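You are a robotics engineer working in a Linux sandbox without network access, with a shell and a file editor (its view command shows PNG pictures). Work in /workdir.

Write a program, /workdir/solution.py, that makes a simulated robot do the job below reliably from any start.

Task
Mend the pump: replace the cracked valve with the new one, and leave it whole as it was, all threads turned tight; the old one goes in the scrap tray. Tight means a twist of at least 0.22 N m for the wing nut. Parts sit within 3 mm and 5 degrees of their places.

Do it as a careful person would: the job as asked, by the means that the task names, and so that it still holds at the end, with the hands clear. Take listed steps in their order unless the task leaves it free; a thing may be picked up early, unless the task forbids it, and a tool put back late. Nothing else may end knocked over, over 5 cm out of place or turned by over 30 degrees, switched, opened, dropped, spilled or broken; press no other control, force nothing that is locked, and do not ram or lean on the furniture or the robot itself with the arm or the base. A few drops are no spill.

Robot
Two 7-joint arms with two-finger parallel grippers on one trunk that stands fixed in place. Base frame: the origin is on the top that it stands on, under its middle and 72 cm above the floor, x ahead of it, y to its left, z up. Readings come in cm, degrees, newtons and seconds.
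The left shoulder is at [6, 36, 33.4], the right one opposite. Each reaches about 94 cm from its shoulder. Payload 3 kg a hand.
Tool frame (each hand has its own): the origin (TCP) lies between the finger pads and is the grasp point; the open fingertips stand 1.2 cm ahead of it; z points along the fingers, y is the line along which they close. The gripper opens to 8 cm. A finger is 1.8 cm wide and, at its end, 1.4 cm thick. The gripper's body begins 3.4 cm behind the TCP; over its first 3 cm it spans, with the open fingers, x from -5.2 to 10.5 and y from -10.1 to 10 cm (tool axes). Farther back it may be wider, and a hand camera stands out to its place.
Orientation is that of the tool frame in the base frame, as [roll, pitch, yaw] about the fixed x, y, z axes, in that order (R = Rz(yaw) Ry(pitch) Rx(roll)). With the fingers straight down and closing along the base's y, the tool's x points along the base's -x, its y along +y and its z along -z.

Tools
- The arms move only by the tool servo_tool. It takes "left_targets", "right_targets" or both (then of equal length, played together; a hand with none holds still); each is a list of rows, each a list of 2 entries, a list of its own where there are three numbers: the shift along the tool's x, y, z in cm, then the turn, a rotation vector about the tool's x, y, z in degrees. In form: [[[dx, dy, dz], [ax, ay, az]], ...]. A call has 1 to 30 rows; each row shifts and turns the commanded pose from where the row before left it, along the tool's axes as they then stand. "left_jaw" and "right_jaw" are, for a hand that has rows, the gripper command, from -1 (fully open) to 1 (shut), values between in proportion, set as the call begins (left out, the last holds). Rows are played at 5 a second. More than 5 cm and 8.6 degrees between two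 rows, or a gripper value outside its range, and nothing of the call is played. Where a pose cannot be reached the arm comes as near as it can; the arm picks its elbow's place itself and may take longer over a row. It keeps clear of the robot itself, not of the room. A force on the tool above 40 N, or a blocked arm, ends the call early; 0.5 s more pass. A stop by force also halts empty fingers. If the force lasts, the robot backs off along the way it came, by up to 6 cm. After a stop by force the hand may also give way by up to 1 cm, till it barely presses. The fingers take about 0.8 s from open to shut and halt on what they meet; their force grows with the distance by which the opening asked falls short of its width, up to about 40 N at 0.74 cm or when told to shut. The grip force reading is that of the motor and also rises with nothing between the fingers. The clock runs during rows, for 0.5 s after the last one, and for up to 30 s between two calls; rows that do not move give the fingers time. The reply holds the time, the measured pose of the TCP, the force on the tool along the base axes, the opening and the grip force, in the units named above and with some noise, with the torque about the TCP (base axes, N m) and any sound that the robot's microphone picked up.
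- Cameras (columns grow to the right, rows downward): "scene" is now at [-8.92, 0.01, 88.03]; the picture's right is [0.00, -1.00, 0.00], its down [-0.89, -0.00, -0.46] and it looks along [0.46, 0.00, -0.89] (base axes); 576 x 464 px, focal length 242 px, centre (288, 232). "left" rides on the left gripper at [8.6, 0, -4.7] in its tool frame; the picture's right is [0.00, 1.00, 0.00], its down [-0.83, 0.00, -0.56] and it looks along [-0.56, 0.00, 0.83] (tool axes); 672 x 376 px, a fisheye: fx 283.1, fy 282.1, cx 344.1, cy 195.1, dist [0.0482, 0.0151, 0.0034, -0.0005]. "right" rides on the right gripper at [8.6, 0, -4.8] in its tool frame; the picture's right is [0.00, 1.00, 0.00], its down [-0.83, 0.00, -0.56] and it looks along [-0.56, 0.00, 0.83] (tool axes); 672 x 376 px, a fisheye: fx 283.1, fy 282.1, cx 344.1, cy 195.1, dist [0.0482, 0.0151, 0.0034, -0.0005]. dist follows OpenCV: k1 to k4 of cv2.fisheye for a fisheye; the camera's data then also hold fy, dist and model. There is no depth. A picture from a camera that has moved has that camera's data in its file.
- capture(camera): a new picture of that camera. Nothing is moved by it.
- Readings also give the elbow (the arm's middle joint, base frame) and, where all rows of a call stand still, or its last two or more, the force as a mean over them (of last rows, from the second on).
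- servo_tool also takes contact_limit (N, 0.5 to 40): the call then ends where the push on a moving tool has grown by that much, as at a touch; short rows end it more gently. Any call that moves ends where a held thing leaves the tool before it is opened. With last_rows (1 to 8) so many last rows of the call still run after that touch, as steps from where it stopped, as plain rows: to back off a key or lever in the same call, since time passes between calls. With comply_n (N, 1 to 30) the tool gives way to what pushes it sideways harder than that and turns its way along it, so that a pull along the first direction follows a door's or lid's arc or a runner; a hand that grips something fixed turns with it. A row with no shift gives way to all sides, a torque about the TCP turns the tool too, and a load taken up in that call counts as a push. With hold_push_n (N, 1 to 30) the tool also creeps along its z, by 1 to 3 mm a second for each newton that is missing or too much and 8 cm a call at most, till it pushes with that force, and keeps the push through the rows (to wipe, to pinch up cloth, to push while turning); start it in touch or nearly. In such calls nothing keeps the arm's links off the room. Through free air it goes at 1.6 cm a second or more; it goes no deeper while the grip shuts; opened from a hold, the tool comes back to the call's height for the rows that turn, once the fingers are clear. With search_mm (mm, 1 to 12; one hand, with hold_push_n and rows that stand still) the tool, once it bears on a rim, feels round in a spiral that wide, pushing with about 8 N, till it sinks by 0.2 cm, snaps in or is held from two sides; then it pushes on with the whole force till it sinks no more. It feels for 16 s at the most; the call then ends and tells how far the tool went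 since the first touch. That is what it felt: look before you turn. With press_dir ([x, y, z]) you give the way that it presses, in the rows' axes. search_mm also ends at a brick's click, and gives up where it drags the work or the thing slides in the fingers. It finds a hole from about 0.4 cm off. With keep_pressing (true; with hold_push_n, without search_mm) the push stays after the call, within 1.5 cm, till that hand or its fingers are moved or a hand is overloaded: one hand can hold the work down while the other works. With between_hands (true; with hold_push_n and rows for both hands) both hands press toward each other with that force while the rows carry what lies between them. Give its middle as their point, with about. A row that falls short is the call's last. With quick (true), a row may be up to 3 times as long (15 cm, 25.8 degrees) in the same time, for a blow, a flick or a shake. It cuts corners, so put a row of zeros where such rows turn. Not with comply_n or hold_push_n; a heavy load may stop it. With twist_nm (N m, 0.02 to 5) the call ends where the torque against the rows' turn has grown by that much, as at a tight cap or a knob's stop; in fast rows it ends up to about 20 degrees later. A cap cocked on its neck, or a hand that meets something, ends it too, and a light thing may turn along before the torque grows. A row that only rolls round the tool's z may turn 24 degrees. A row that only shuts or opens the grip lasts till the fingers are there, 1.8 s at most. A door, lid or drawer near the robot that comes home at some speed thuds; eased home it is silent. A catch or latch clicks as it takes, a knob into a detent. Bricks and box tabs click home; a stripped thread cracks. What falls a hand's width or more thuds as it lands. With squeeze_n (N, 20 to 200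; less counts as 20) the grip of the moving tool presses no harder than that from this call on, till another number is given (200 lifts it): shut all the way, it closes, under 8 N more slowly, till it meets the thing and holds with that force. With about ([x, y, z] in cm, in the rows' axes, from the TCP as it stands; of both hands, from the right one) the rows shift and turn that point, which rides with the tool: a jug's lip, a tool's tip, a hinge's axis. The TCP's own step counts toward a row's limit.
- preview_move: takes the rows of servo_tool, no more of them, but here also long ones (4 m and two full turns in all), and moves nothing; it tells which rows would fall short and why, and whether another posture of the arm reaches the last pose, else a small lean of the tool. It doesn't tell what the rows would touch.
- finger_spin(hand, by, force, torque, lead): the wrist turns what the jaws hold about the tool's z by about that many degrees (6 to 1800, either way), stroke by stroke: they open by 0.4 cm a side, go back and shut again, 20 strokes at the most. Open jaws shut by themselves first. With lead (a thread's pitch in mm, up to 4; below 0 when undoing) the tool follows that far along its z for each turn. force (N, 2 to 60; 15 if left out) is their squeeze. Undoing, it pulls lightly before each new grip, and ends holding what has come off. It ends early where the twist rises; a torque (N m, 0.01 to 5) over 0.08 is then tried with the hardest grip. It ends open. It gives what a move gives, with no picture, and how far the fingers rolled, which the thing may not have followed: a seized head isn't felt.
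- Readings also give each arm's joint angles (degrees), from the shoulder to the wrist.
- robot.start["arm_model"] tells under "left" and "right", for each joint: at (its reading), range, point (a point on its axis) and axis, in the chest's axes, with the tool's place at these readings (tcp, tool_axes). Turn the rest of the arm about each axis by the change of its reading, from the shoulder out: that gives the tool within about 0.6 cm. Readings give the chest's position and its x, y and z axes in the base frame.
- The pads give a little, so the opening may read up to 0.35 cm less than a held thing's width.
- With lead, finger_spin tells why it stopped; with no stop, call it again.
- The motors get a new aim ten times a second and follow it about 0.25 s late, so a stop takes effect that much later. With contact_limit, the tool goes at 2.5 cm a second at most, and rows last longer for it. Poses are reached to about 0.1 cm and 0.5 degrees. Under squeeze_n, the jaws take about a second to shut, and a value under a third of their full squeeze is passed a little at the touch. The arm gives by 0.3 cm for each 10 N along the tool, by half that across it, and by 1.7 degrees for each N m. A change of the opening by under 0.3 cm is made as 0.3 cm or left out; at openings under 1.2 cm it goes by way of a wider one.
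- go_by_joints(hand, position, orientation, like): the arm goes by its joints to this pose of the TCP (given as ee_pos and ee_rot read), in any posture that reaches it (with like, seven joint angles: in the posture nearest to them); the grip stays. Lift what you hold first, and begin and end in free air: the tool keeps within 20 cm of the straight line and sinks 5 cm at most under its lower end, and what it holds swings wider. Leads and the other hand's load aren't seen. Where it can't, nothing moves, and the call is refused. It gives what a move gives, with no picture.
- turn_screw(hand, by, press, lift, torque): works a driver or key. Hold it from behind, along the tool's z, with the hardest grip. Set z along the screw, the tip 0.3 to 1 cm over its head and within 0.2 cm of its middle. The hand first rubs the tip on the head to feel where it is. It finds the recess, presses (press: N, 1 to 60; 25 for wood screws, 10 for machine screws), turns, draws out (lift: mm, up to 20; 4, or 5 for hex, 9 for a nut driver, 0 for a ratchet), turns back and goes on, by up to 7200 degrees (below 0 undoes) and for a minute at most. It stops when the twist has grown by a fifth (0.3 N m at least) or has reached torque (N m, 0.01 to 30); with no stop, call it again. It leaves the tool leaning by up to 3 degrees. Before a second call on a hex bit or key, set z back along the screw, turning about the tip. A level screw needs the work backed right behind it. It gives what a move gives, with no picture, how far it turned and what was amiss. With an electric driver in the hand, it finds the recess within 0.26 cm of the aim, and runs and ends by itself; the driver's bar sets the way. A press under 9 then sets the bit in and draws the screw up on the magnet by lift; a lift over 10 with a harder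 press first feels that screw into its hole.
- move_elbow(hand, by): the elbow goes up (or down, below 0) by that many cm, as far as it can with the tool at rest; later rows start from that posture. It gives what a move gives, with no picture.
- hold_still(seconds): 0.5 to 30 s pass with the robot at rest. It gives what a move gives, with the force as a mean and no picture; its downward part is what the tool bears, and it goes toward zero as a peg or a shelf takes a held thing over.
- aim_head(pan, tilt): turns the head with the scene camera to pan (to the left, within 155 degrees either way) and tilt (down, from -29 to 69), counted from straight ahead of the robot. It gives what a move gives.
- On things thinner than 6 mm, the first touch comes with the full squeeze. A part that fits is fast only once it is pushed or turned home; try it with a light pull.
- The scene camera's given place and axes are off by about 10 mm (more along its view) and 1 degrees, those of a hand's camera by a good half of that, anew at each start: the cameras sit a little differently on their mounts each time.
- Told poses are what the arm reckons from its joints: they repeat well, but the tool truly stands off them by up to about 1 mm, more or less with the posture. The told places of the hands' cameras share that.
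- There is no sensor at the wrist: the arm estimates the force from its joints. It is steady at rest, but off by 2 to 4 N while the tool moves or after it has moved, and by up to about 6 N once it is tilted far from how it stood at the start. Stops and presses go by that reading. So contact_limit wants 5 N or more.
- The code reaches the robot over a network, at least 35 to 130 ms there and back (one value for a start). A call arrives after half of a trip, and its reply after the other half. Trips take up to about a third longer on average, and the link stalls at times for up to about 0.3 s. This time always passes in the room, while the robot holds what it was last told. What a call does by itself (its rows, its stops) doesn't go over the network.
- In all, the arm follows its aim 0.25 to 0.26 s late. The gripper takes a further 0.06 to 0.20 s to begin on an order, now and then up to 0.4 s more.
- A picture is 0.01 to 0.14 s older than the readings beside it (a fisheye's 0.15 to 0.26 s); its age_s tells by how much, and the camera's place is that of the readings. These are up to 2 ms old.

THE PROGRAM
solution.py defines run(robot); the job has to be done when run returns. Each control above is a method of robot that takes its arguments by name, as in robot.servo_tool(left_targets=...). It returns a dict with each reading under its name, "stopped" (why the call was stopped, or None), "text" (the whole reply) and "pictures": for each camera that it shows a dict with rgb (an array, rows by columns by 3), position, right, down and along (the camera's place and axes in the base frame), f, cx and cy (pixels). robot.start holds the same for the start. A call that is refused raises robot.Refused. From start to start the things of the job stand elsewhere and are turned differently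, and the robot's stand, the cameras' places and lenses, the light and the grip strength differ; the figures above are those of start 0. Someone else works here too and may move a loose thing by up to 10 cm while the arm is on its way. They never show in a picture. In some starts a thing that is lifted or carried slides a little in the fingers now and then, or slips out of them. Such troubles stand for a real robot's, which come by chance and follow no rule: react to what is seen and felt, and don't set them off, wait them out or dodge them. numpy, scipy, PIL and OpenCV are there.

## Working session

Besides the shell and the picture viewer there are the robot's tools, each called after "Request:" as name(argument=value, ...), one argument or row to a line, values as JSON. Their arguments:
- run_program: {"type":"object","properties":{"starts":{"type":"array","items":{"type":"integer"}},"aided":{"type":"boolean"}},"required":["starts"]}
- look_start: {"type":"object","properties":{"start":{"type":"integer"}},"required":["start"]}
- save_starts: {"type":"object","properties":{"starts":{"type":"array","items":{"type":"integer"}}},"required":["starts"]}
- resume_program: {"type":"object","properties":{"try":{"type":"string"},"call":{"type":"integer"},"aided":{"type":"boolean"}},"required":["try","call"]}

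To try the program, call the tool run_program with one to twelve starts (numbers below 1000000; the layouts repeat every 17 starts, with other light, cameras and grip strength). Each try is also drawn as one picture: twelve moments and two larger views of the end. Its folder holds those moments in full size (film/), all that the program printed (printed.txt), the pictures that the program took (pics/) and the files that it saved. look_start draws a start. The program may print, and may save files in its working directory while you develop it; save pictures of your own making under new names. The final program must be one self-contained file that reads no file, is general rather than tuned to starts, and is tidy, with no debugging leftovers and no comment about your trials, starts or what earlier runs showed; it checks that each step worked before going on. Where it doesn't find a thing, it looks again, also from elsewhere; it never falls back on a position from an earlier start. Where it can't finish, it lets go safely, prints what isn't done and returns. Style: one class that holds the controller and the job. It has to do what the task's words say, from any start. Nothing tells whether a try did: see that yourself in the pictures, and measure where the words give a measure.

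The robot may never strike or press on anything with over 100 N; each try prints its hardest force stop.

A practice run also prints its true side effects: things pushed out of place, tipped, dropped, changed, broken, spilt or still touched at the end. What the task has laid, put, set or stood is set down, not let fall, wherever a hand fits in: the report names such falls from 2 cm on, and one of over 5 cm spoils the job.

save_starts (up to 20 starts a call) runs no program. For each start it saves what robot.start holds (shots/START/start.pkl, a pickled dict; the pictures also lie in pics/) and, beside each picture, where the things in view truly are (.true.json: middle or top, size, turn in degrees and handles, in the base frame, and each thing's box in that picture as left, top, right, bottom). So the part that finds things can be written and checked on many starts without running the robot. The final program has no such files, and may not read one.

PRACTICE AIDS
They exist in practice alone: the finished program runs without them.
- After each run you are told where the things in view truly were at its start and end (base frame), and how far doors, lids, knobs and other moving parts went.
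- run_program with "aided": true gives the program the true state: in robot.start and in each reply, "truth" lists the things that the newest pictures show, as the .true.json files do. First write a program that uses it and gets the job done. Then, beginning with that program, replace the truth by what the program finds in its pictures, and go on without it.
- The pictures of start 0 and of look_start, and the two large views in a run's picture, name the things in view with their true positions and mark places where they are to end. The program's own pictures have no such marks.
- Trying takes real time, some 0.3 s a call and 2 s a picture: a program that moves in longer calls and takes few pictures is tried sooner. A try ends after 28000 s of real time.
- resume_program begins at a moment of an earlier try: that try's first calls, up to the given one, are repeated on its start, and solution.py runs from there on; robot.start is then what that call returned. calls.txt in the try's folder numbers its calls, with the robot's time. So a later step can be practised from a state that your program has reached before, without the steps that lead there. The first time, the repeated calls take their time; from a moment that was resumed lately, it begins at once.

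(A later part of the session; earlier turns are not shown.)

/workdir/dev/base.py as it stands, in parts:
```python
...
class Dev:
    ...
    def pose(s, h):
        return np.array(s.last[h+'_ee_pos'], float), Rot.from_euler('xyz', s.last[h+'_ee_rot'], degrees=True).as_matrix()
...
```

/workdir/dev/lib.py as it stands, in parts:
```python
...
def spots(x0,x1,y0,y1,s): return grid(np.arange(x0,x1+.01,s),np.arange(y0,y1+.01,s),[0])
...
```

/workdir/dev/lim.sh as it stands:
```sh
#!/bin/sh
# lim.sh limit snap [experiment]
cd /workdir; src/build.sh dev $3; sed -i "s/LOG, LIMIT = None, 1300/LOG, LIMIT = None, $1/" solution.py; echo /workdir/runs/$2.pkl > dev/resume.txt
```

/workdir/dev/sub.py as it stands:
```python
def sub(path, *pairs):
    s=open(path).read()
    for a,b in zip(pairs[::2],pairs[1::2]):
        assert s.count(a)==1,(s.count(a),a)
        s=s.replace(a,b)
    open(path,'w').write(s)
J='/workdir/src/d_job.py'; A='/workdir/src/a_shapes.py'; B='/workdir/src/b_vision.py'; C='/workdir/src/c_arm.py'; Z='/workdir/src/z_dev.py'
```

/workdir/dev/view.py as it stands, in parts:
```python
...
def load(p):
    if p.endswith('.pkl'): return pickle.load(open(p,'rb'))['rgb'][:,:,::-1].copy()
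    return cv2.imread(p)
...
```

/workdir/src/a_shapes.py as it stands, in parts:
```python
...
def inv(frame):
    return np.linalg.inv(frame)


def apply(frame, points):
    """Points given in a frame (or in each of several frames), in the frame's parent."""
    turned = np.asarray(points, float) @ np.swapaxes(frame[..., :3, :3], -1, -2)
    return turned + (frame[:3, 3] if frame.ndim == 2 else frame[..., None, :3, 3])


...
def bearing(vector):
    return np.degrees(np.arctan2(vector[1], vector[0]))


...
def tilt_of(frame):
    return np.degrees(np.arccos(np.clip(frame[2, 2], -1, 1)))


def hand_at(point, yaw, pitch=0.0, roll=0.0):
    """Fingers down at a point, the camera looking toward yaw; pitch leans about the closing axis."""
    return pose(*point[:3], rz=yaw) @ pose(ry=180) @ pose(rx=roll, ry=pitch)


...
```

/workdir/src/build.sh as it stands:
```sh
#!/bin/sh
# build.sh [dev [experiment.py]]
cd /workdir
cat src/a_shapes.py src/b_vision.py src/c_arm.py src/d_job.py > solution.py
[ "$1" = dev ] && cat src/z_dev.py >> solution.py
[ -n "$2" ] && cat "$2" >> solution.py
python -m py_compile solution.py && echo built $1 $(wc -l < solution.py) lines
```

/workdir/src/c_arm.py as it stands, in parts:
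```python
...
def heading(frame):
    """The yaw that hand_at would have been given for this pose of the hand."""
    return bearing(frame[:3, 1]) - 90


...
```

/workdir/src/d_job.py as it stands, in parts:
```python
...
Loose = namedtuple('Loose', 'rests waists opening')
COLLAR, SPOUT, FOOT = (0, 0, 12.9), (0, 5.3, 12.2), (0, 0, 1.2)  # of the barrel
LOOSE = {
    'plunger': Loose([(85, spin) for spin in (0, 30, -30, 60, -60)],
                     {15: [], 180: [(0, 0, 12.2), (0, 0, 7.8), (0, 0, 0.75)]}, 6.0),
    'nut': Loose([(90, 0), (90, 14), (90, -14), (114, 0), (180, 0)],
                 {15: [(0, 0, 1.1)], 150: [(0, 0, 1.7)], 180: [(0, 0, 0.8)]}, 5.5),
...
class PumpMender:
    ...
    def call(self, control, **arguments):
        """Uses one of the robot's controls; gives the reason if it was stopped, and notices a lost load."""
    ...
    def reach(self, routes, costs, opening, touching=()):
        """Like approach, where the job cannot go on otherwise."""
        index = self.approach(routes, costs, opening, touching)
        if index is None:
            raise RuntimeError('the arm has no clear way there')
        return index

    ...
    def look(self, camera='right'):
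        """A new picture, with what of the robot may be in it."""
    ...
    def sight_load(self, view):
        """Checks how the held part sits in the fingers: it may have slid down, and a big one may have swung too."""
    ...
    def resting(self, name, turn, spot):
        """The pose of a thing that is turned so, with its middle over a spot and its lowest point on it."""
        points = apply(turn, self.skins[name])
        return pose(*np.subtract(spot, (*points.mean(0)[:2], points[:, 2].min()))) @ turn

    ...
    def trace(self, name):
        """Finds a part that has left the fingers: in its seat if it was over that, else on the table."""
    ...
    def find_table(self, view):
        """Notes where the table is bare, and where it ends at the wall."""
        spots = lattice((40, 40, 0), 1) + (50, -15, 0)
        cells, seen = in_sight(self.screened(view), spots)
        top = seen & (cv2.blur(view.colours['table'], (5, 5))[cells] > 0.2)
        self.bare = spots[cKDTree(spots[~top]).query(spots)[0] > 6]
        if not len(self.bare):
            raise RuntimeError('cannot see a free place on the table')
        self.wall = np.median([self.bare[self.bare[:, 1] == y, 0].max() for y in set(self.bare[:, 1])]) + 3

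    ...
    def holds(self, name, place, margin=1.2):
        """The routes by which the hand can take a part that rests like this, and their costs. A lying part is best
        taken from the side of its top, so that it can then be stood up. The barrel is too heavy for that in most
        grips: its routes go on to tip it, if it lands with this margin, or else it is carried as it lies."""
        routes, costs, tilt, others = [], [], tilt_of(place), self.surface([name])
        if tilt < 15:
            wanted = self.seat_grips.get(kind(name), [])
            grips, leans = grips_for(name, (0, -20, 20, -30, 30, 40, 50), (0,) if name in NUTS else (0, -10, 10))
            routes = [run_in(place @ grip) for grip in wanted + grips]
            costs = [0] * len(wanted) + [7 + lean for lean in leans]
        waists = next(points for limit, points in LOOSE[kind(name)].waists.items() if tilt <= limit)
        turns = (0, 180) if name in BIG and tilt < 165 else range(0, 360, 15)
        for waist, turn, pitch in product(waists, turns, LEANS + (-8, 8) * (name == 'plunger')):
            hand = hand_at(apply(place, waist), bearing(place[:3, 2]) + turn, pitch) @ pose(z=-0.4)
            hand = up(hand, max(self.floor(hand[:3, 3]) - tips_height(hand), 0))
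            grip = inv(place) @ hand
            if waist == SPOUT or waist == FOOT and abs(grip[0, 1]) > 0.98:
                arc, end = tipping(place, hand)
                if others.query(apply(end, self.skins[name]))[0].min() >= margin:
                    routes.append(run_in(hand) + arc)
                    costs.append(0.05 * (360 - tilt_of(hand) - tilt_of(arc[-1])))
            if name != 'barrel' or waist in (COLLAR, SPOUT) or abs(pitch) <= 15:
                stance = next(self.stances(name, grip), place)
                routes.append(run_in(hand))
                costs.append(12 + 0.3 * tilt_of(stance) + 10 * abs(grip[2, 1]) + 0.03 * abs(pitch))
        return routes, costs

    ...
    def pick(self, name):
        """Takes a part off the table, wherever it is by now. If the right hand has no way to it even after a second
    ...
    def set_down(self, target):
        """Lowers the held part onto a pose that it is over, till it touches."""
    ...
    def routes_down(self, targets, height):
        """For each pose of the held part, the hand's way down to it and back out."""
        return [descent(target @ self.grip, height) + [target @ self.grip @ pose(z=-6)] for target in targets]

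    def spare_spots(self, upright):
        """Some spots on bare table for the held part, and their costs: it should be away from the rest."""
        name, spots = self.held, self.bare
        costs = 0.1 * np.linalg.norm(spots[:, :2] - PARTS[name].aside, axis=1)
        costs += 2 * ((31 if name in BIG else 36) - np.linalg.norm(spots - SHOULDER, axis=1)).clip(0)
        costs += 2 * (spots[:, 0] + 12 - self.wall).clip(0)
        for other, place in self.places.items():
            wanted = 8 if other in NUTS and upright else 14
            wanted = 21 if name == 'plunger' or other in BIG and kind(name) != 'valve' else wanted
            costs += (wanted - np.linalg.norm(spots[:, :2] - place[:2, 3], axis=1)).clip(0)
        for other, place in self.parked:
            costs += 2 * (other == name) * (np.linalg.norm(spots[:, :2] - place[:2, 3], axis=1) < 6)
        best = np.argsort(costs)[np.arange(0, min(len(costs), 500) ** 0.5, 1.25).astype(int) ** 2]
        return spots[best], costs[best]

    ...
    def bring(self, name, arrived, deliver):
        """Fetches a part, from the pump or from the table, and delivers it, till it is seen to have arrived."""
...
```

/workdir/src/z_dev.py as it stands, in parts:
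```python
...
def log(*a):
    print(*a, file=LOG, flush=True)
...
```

View /workdir/runs/047_start172/film.png

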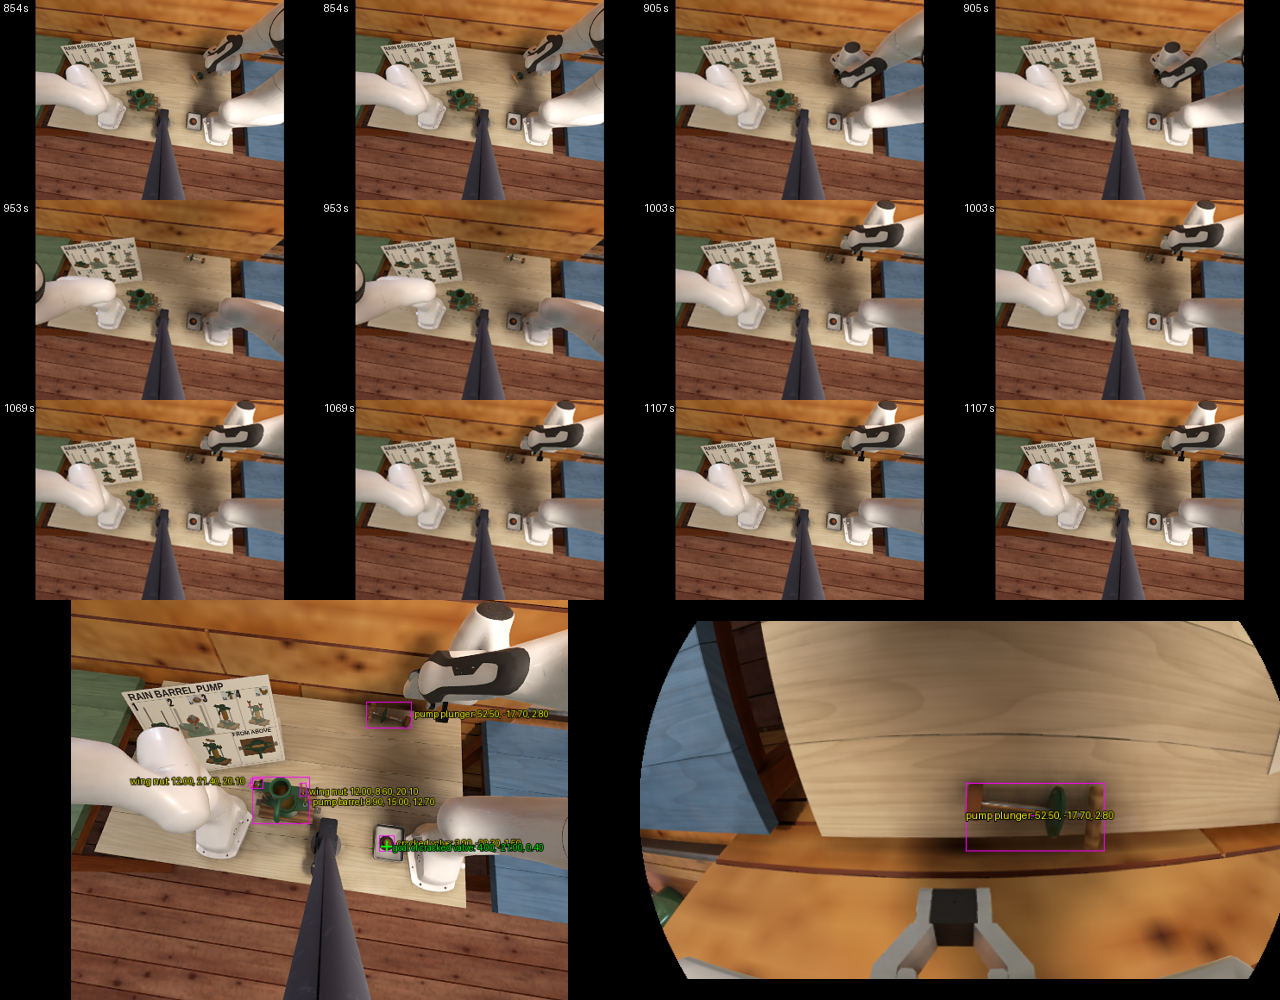

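```bash
cd /workdir && python - <<'E'
import pickle,glob,numpy as np
o=[]
for r in sorted(glob.glob('runs/02[5-9]_*')+glob.glob('runs/043*')):
    s=sorted(glob.glob(r+'/snap_*.pkl'),key=lambda p:int(p.split('_')[-1][:-4]))
    if len(s)>2:
        d=pickle.load(open(s[2],'rb'))
        if 'wall' in d: o.append((round(d['places']['foot'][0,3]),round(d['wall']-d['places']['foot'][0,3],1)))
print(o)
from PIL import Image
ims=[pickle.load(open(f'runs/047_start172/view_{n}.pkl','rb'))['lens']['rgb'] for n in (539,549,578)]+[pickle.load(open(f'runs/046_start172/view_726.pkl','rb'))['lens']['rgb']]
a=np.vstack([np.hstack(ims[:2]),np.hstack(ims[2:])]); Image.fromarray((255*(a/255.)**.6).astype('uint8')).save('/tmp/a.png')
E
cat dev/t_wall.py | head -20
```

```text
[(12, np.float64(43.9)), (12, np.float64(44.0)), (12, np.float64(43.0)), (17, np.float64(44.0)), (17, np.float64(43.0)), (17, np.float64(45.1)), (12, np.float64(45.1)), (17, np.float64(45.1)), (12, np.float64(45.0)), (17, np.float64(45.1)), (12, np.float64(43.0)), (12, np.float64(43.9)), (17, np.float64(44.0)), (12, np.float64(44.0)), (17, np.float64(44.0)), (17, np.float64(44.0)), (12, np.float64(43.0)), (17, np.float64(43.0)), (17, np.float64(45.1)), (12, np.float64(44.0)), (12, np.float64(44.1)), (12, np.float64(43.1)), (12, np.float64(45.1)), (12, np.float64(43.0)), (12, np.float64(42.9)), (12, np.float64(44.0)), (12, np.float64(43.0)), (12, np.float64(43.1)), (12, np.float64(44.1)), (12, np.float64(44.0)), (17, np.float64(43.0)), (17, np.float64(44.9)), (17, np.float64(45.1)), (12, np.float64(44.1)), (17, np.float64(44.0)), (12, np.float64(44.1)), (17, np.float64(44.1)), (12, np.float64(44.0)), (12, np.float64(43.0))]
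exec(open('/workdir/dev/off.py').read())
ims=[]
for i in range(17):
    m,view,d=from_shot(i)
    im=view.lens['rgb'][:, :, ::-1].copy()
    im=cv2.resize(im,None,fx=2,fy=2,interpolation=cv2.INTER_CUBIC)
    for x in (50,55,60,65,70):
        for y in range(-60,70,10):
            p=project(view.lens,apply(inv(view.camera),np.array([[x,y,0.]])))[0][0]*2+0.5
            cv2.circle(im,tuple(p.round().astype(int)),2,(0,0,255) if x==60 else (255,0,0),-1)
    im=im[270:500,200:1000]; cv2.putText(im,str(i),(5,25),0,0.8,(0,255,255),2)
    ims.append(im)
ims.append(ims[0]*0)
cv2.imwrite('/tmp/a.png',np.vstack([np.hstack(ims[2*k:2*k+2]) for k in range(5)]))
cv2.imwrite('/tmp/b.png',np.vstack([np.hstack(ims[2*k:2*k+2]) for k in range(5,9)]))
```

View /tmp/a.png

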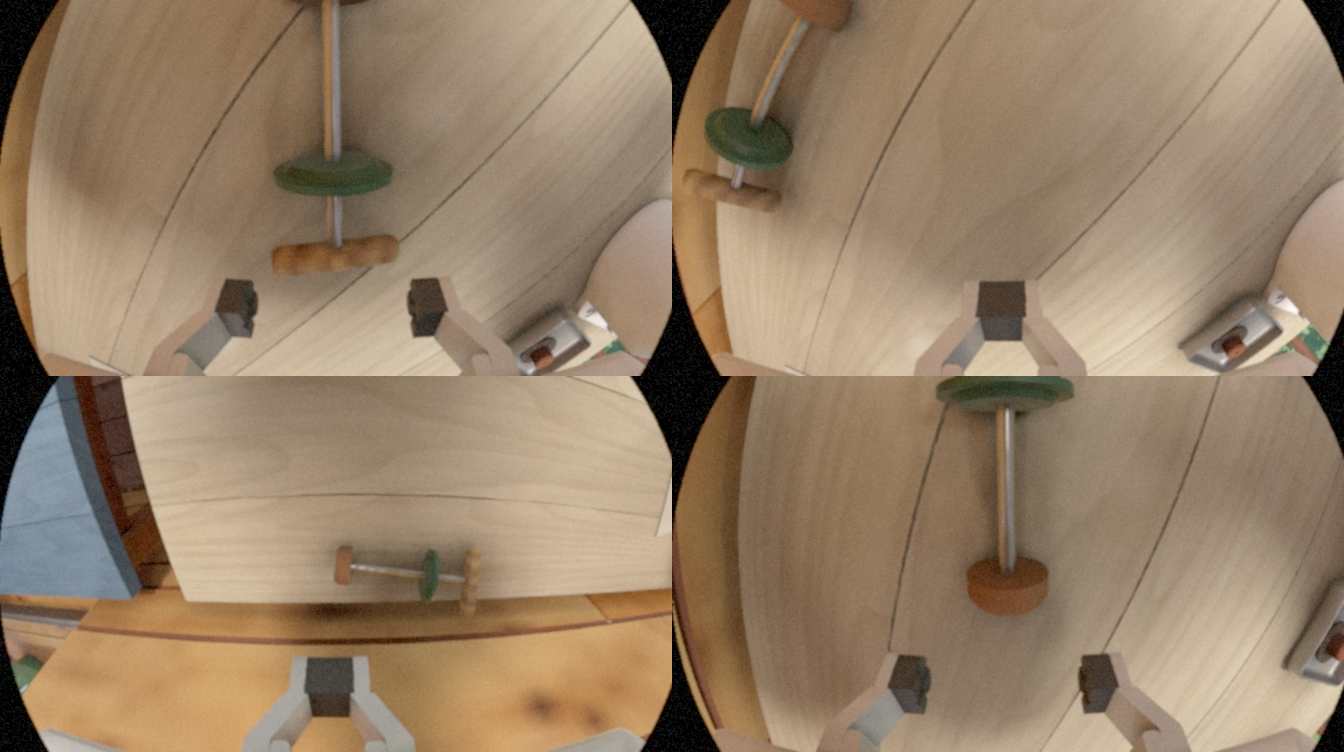

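```bash
cd /workdir && python - <<'E'
exec(open('dev/sub.py').read())
sub(J,
"""                     {15: [], 180: [(0, 0, 12.2), (0, 0, 7.8), (0, 0, 0.75)]}, 6.0),
""", """                     {15: [], 180: [(0, 0, 12.2), LID, (0, 0, 7.8), (0, 0, 3.5)]}, 3.6),
""",
"""(0, 0, 1.2)  # of the barrel
""", """(0, 0, 1.2)  # of the barrel
LID = (0, 0, 9.95)  # of the plunger; it is taken by its faces
""",
"""            hand = hand_at(apply(place, waist), bearing(place[:3, 2]) + turn, pitch) @ pose(z=-0.4)
""", """            across, short = (90, 2.0) if waist == LID else (0, 0.4)
            hand = hand_at(apply(place, waist), bearing(place[:3, 2]) + turn + across, pitch) @ pose(z=-short)
""",
"""for y in set(self.bare[:, 1])]) + 3""", """for y in set(self.bare[:, 1])]) + 4.5""",
"""(spots[:, 0] + 12 - self.wall)""", """(spots[:, 0] + 13.5 - self.wall)""")
E
cat > dev/exp_grips.py <<'E'
class Dev(Dev):
    want = None
    def holds(s, name, place, margin=1.2):
        routes, costs = super().holds(name, place, margin)
        if s.want is not None and tilt_of(place) > 15 and margin:
            costs = [c - 60 * (abs((inv(place) @ r[2])[2, 3] - s.want) < 0.6) for r, c in zip(routes, costs)]
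        return routes, costs
    def hold(s, name, grip):
        super().hold(name, grip); s.want = None
        if name in s.upset: log('GRIP z', grip[2, 3].round(1), 'yaw', round(heading(s.tool)), 'w', s.width)
    def spare_places(s):
        if s.held in s.upset: s.sight_load(s.look())
        return super().spare_places()
    def steps(s):
        rng = np.random.default_rng(int(s.robot.start['pictures']['scene']['f'] * 1e3))
        def topple(want):
            for p in list(s.released): s.trace(p)
            if 'plunger' in s.upset: s.bring('plunger', s.stands_aside, s.put_aside)
            s.pick('plunger'); yaw = rng.uniform(0, 360); d = pose(rz=yaw)[:3, 1]
            targets = [s.resting('plunger', pose(rz=yaw) @ pose(rx=24) @ pose(rz=spin), np.array((36., -18, 0)) + 5 * d) for spin in range(0, 360, 30)]
            s.set_down(targets[s.reach(s.routes_down(targets, 4.0), [0] * 12, s.width, ['table'])]); s.slipped.add('plunger')
            s.call('hold_still', seconds=3); s.want = want
        out = super().steps()[:2]
        for want in np.roll([9.95, 12.2, 7.8, 3.5], rng.integers(4)):
            out += [(f'topple', partial(topple, want)), (f'stand {want}', partial(s.bring, 'plunger', s.stands_aside, s.put_aside))]
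        return out
E
dev/lim.sh 520 x dev/exp_grips.py
```

```text
built dev 1737 lines
```

Request:
run_program(
  starts=[171,174,177,181],
  aided=true,
)

```text
start 171: the program ran to its end; ended at 526 s after 336 calls; force stops 0; side effects: none; picture: runs/048_start171/film.png
truly, at the start (base frame, cm): new valve middle [17.4, -2.5, 1.1], turned 149.0 degrees; pump barrel middle [8.9, 15.0, 12.6], turned -90.0 degrees; pump plunger middle [12.0, 15.0, 17.9], turned -90.0 degrees; wing nut middle [12.0, 21.4, 20.1], turned -90.0 degrees; wing nut middle [12.0, 8.6, 20.1], turned -90.0 degrees; scrap top [4.0, -21.0, 0.4], turned 0.0 degrees; leaflet middle [35.8, 34.5, 13.3], turned -77.0 degrees
truly, at the end (base frame, cm): new valve middle [17.4, -2.5, 1.1], turned 149.0 degrees; pump barrel middle [8.9, 15.0, 12.6], turned -90.0 degrees; pump plunger middle [34.6, -25.7, 2.8], turned -159.0 degrees; wing nut middle [12.0, 21.4, 20.1], turned -90.0 degrees; wing nut middle [12.0, 8.6, 20.1], turned -90.0 degrees; scrap top [4.0, -21.0, 0.4], turned 0.0 degrees; scrap tray middle [4.0, -21.0, 1.1], turned 0.0 degrees
Trying to stand 12.2: the plunger slipped out of the fingers
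Trying to stand 12.2: the plunger slipped out of the fingers
Trying to stand 7.8: the plunger slipped out of the fingers
CRASH KeyError('out of time')

start 174: the program ran to its end; ended at 204 s after 130 calls; force stops 0; side effects: gp plunger is still touched; picture: runs/048_start174/film.png
truly, at the start (base frame, cm): new valve middle [21.8, -8.5, 1.1], turned -160.0 degrees; pump barrel middle [8.9, 5.0, 12.6], turned -90.0 degrees; pump plunger middle [12.0, 5.0, 17.9], turned -90.0 degrees; wing nut middle [12.0, 11.4, 20.1], turned -90.0 degrees; wing nut middle [12.0, -1.4, 20.1], turned -90.0 degrees; scrap top [20.4, -24.4, 0.4], turned -115.0 degrees; leaflet middle [36.3, 35.5, 13.3], turned -77.0 degrees
truly, at the end (base frame, cm): new valve middle [21.8, -8.5, 1.1], turned -160.0 degrees; pump barrel middle [8.9, 5.0, 12.6], turned -90.0 degrees; pump plunger middle [41.9, -36.1, 14.0], turned -75.0 degrees; wing nut middle [12.0, 11.4, 20.1], turned -90.0 degrees; wing nut middle [12.0, -1.4, 20.1], turned -90.0 degrees; scrap top [20.4, -24.4, 0.4], turned -115.0 degrees; scrap tray middle [20.4, -24.4, 1.1], turned -115.0 degrees
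Trying to topple: the arm has no clear way there
CRASH KeyError('plunger')

start 177: the program ran to its end; ended at 521 s after 274 calls; force stops 1, the hardest at 40 N; side effects: gp plunger is still touched; gp plunger does not stay where it was left; picture: runs/048_start177/film.png
truly, at the start (base frame, cm): new valve middle [23.5, 7.5, 1.1], turned 129.0 degrees; pump barrel middle [8.9, 15.0, 12.6], turned -90.0 degrees; pump plunger middle [12.0, 15.0, 17.9], turned -90.0 degrees; wing nut middle [12.0, 21.4, 20.1], turned -90.0 degrees; wing nut middle [12.0, 8.6, 20.1], turned -90.0 degrees; scrap top [18.8, -12.4, 0.4], turned -47.0 degrees; leaflet middle [31.0, 51.7, 13.3], turned -89.0 degrees
truly, at the end (base frame, cm): new valve middle [23.5, 7.5, 1.1], turned 129.0 degrees; pump barrel middle [8.9, 15.0, 12.6], turned -90.0 degrees; pump plunger middle [39.2, -19.5, 6.9], turned -11.0 degrees; wing nut middle [12.0, 21.4, 20.1], turned -90.0 degrees; wing nut middle [12.0, 8.6, 20.1], turned -90.0 degrees; scrap top [18.8, -12.4, 0.4], turned -47.0 degrees; scrap tray middle [18.8, -12.4, 1.1], turned -47.0 degrees
CRASH KeyError('out of time')

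start 181: the program ran to its end; ended at 308 s after 194 calls; force stops 0; side effects: gp plunger is still touched; picture: runs/048_start181/film.png
truly, at the start (base frame, cm): new valve middle [17.6, -2.7, 1.1], turned -81.0 degrees; pump barrel middle [13.9, 15.0, 12.6], turned -90.0 degrees; pump plunger middle [17.0, 15.0, 17.9], turned -90.0 degrees; wing nut middle [17.0, 21.4, 20.1], turned -90.0 degrees; wing nut middle [17.0, 8.6, 20.1], turned -90.0 degrees; scrap top [9.0, -21.0, 0.4], turned 0.0 degrees; leaflet middle [36.2, 50.6, 13.3], turned -75.0 degrees
truly, at the end (base frame, cm): new valve middle [17.6, -2.7, 1.1], turned -81.0 degrees; pump barrel middle [13.9, 15.0, 12.6], turned -90.0 degrees; pump plunger middle [42.1, -40.1, 14.1], turned 145.0 degrees; wing nut middle [17.0, 21.4, 20.1], turned -90.0 degrees; wing nut middle [17.0, 8.6, 20.1], turned -90.0 degrees; scrap top [9.0, -21.0, 0.4], turned 0.0 degrees; scrap tray middle [9.0, -21.0, 1.1], turned 0.0 degrees
Trying to topple: the arm has no clear way there
CRASH KeyError('plunger')
```

```bash
cd /workdir; for r in 171 174 177 181; do echo "--- $r"; awk '/^=== topple/{on=1} on' runs/048_start$r/log.txt | grep "^===\|^ *reach.* of [0-9][0-9][0-9]*\b\|GRIP\|!!!\|load moved\|STOP" | grep -v "of 12 " | sed -e 's/, /,/g; s/  */ /g; s/ g[0-9.]* q\[[^]]*\]//; s/ cpu.*//; s/ r\[.*Tz[-0-9.]*//; s/\[.bring.*//; s/\[.topp.*//' | cut -c1-110 | awk '/^=== topple/{skip=1; print; next} /^=== stand/{skip=0} !skip||/!!!/' | head -42; done
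```

```text
--- 171
--- 174
--- 177
--- 181
```

```bash
cd /workdir; ls runs | tail -8; for s in 171 177; do echo "--- $s"; grep -E "GRIP|load moved|STOP|Trouble|slip" runs/048_start$s/log.txt | cut -c1-200 | head -50; done; cat dev/exp_grips.py
```

```text
044_start178
045_start178
046_start172
047_start172
048_start171
048_start174
048_start177
048_start181
--- 171
      load moved in hand by [-0.03 -0.03  0.03 -0.11 -0.71  0.15]
GRIP z 10.1 yaw -3 w 1.26
      load moved in hand by [ 0.   -0.01  0.    0.05  0.02  0.05]
      load moved in hand by [ 0.   -0.02 -0.   -0.27  0.29  0.2 ]
#81 119.3 set_down<put_aside<bring 5 {'contact_limit': 6} p[43.35, -36.77, 4.98] r[179.8, 2.4, -119.2] F[-1.8, 1.1, 0.2] Tz0.07 w1.26 g32.6 q[ -2  12   2 160  14   7 -74] STOP stopped in row 5 (right 
GRIP z 12.3 yaw -29 w 0.71
      load moved in hand by [ 0.    0.01  0.03  0.58 -0.9  -1.17]
      load moved in hand by [-0.01 -0.    0.05  0.75 -0.55  0.24]
GRIP z 12.2 yaw -79 w 0.68
#150 233.3 back_off<<module><_run_code 2  p[33.96, -13.34, 6.72] r[179.9, -8.2, 101.1] F[0.5, 0.6, -0.1] Tz0.07 w0.0 g25.1 q[ 32   8  12 162  41   8  82] STOP stopped in row 1 (right hand): the held t
GRIP z 12.3 yaw -255 w 0.71
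      load moved in hand by [-0.02 -0.04  0.08 -0.2   0.08 -0.21]
#166 269.5 approach<approach<reach 19  p[42.79, -24.43, 16.33] r[-179.1, 76.8, -115.3] F[-2.9, -0.7, -1.4] Tz-0.21 w0.0 g25.5 q[  25    3  -32  163  105   74 -166] STOP stopped in row 19 (right hand):
GRIP z 7.9 yaw -125 w 0.71
      load moved in hand by [-0.    0.01 -0.    0.2  -0.05 -0.03]
      load moved in hand by [0.01 0.01 0.09 0.92 0.83 0.  ]
GRIP z 7.8 yaw -243 w 0.7
      load moved in hand by [ 0.01  0.01  0.02  0.02  0.05 -0.67]
      load moved in hand by [-0.03 -0.01  0.07  0.09  0.37  0.19]
GRIP z 3.5 yaw -250 w 0.68
#254 405.0 move<rise<pick 2  p[36.98, -29.38, 5.82] r[-179.9, 7.8, -69.9] F[0.3, -0.2, -2.1] Tz0.08 w0.0 g25.5 q[  27    6   -8  166   46   12 -137] STOP stopped in row 2 (right hand): the held thing 
GRIP z 12.3 yaw -244 w 0.73
      load moved in hand by [-0.03 -0.03  0.08  0.19 -2.58 -0.27]
      load moved in hand by [-0.02 -0.    0.04  0.27  0.15  0.2 ]
GRIP z 3.5 yaw -228 w 0.68
      load moved in hand by [ 0.   -0.03 -0.01  0.   -0.04 -0.88]
      load moved in hand by [-0.   -0.02 -0.04  0.03  0.37 -0.07]
--- 177
      load moved in hand by [-0.    0.03  0.22  0.22 -0.45 -0.5 ]
GRIP z 10.2 yaw 42 w 1.35
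      load moved in hand by [-0.    0.01 -0.02  0.29  0.25  0.07]
      load moved in hand by [-0.   -0.01 -0.03  0.14 -0.04  0.1 ]
#103 199.7 set_down<put_aside<bring 5 {'contact_limit': 6} p[43.17, -37.21, 5.19] r[-179.4, 15.9, -117.1] F[-0.1, 0.0, -4.2] Tz0.1 w1.25 g35.3 q[  22   14  -18  154   79   18 -135] STOP stopped in row
GRIP z 12.2 yaw -35 w 0.7
      load moved in hand by [ 0.01 -0.03  0.06  0.09  0.18  0.35]
      load moved in hand by [-0.03  0.05 -0.01 -0.26 -0.32 -0.18]
#134 273.6 set_down<put_aside<bring 5 {'contact_limit': 6} p[41.72, -36.26, 12.31] r[-179.4, 77.0, -132.5] F[0.5, -1.2, 0.2] Tz0.06 w0.7 g35.3 q[  -4   12  -24  164  104   80 -174] STOP stopped in row
#172 330.6 take<pick<bring 3 {'contact_limit': 12} p[40.17, -6.32, 3.9] r[-179.7, 7.8, 10.7] F[0.8, -0.1, -2.8] Tz0.14 w3.5 g0.0 q[  36   22    4  140    6   24 -156] STOP stopped in row 3 (right hand
GRIP z 12.3 yaw -169 w 0.7
      load moved in hand by [-0.   -0.03  0.01  0.48  0.33  0.44]
      load moved in hand by [-0.    0.01 -0.02  0.15 -0.17 -0.02]
GRIP z 7.9 yaw -171 w 0.7
      load moved in hand by [ 0.01 -0.06 -0.04  0.49  0.25  0.66]
      load moved in hand by [ 0.01 -0.04 -0.06  0.42 -0.23  0.2 ]
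GRIP z 3.5 yaw -230 w 0.7
      load moved in hand by [ 0.   -0.03 -0.04  0.44  0.34 -0.39]
class Dev(Dev):
    want = None
    def holds(s, name, place, margin=1.2):
        routes, costs = super().holds(name, place, margin)
        if s.want is not None and tilt_of(place) > 15 and margin:
            costs = [c - 60 * (abs((inv(place) @ r[2])[2, 3] - s.want) < 0.6) for r, c in zip(routes, costs)]
        return routes, costs
    def hold(s, name, grip):
        super().hold(name, grip); s.want = None
        if name in s.upset: log('GRIP z', grip[2, 3].round(1), 'yaw', round(heading(s.tool)), 'w', s.width)
    def spare_places(s):
        if s.held in s.upset: s.sight_load(s.look())
        return super().spare_places()
    def steps(s):
        rng = np.random.default_rng(int(s.robot.start['pictures']['scene']['f'] * 1e3))
        def topple(want):
            for p in list(s.released): s.trace(p)
            if 'plunger' in s.upset: s.bring('plunger', s.stands_aside, s.put_aside)
            s.pick('plunger'); yaw = rng.uniform(0, 360); d = pose(rz=yaw)[:3, 1]
            targets = [s.resting('plunger', pose(rz=yaw) @ pose(rx=24) @ pose(rz=spin), np.array((36., -18, 0)) + 5 * d) for spin in range(0, 360, 30)]
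            s.set_down(targets[s.reach(s.routes_down(targets, 4.0), [0] * 12, s.width, ['table'])]); s.slipped.add('plunger')
            s.call('hold_still', seconds=3); s.want = want
        out = super().steps()[:2]
        for want in np.roll([9.95, 12.2, 7.8, 3.5], rng.integers(4)):
            out += [(f'topple', partial(topple, want)), (f'stand {want}', partial(s.bring, 'plunger', s.stands_aside, s.put_aside))]
        return out
```

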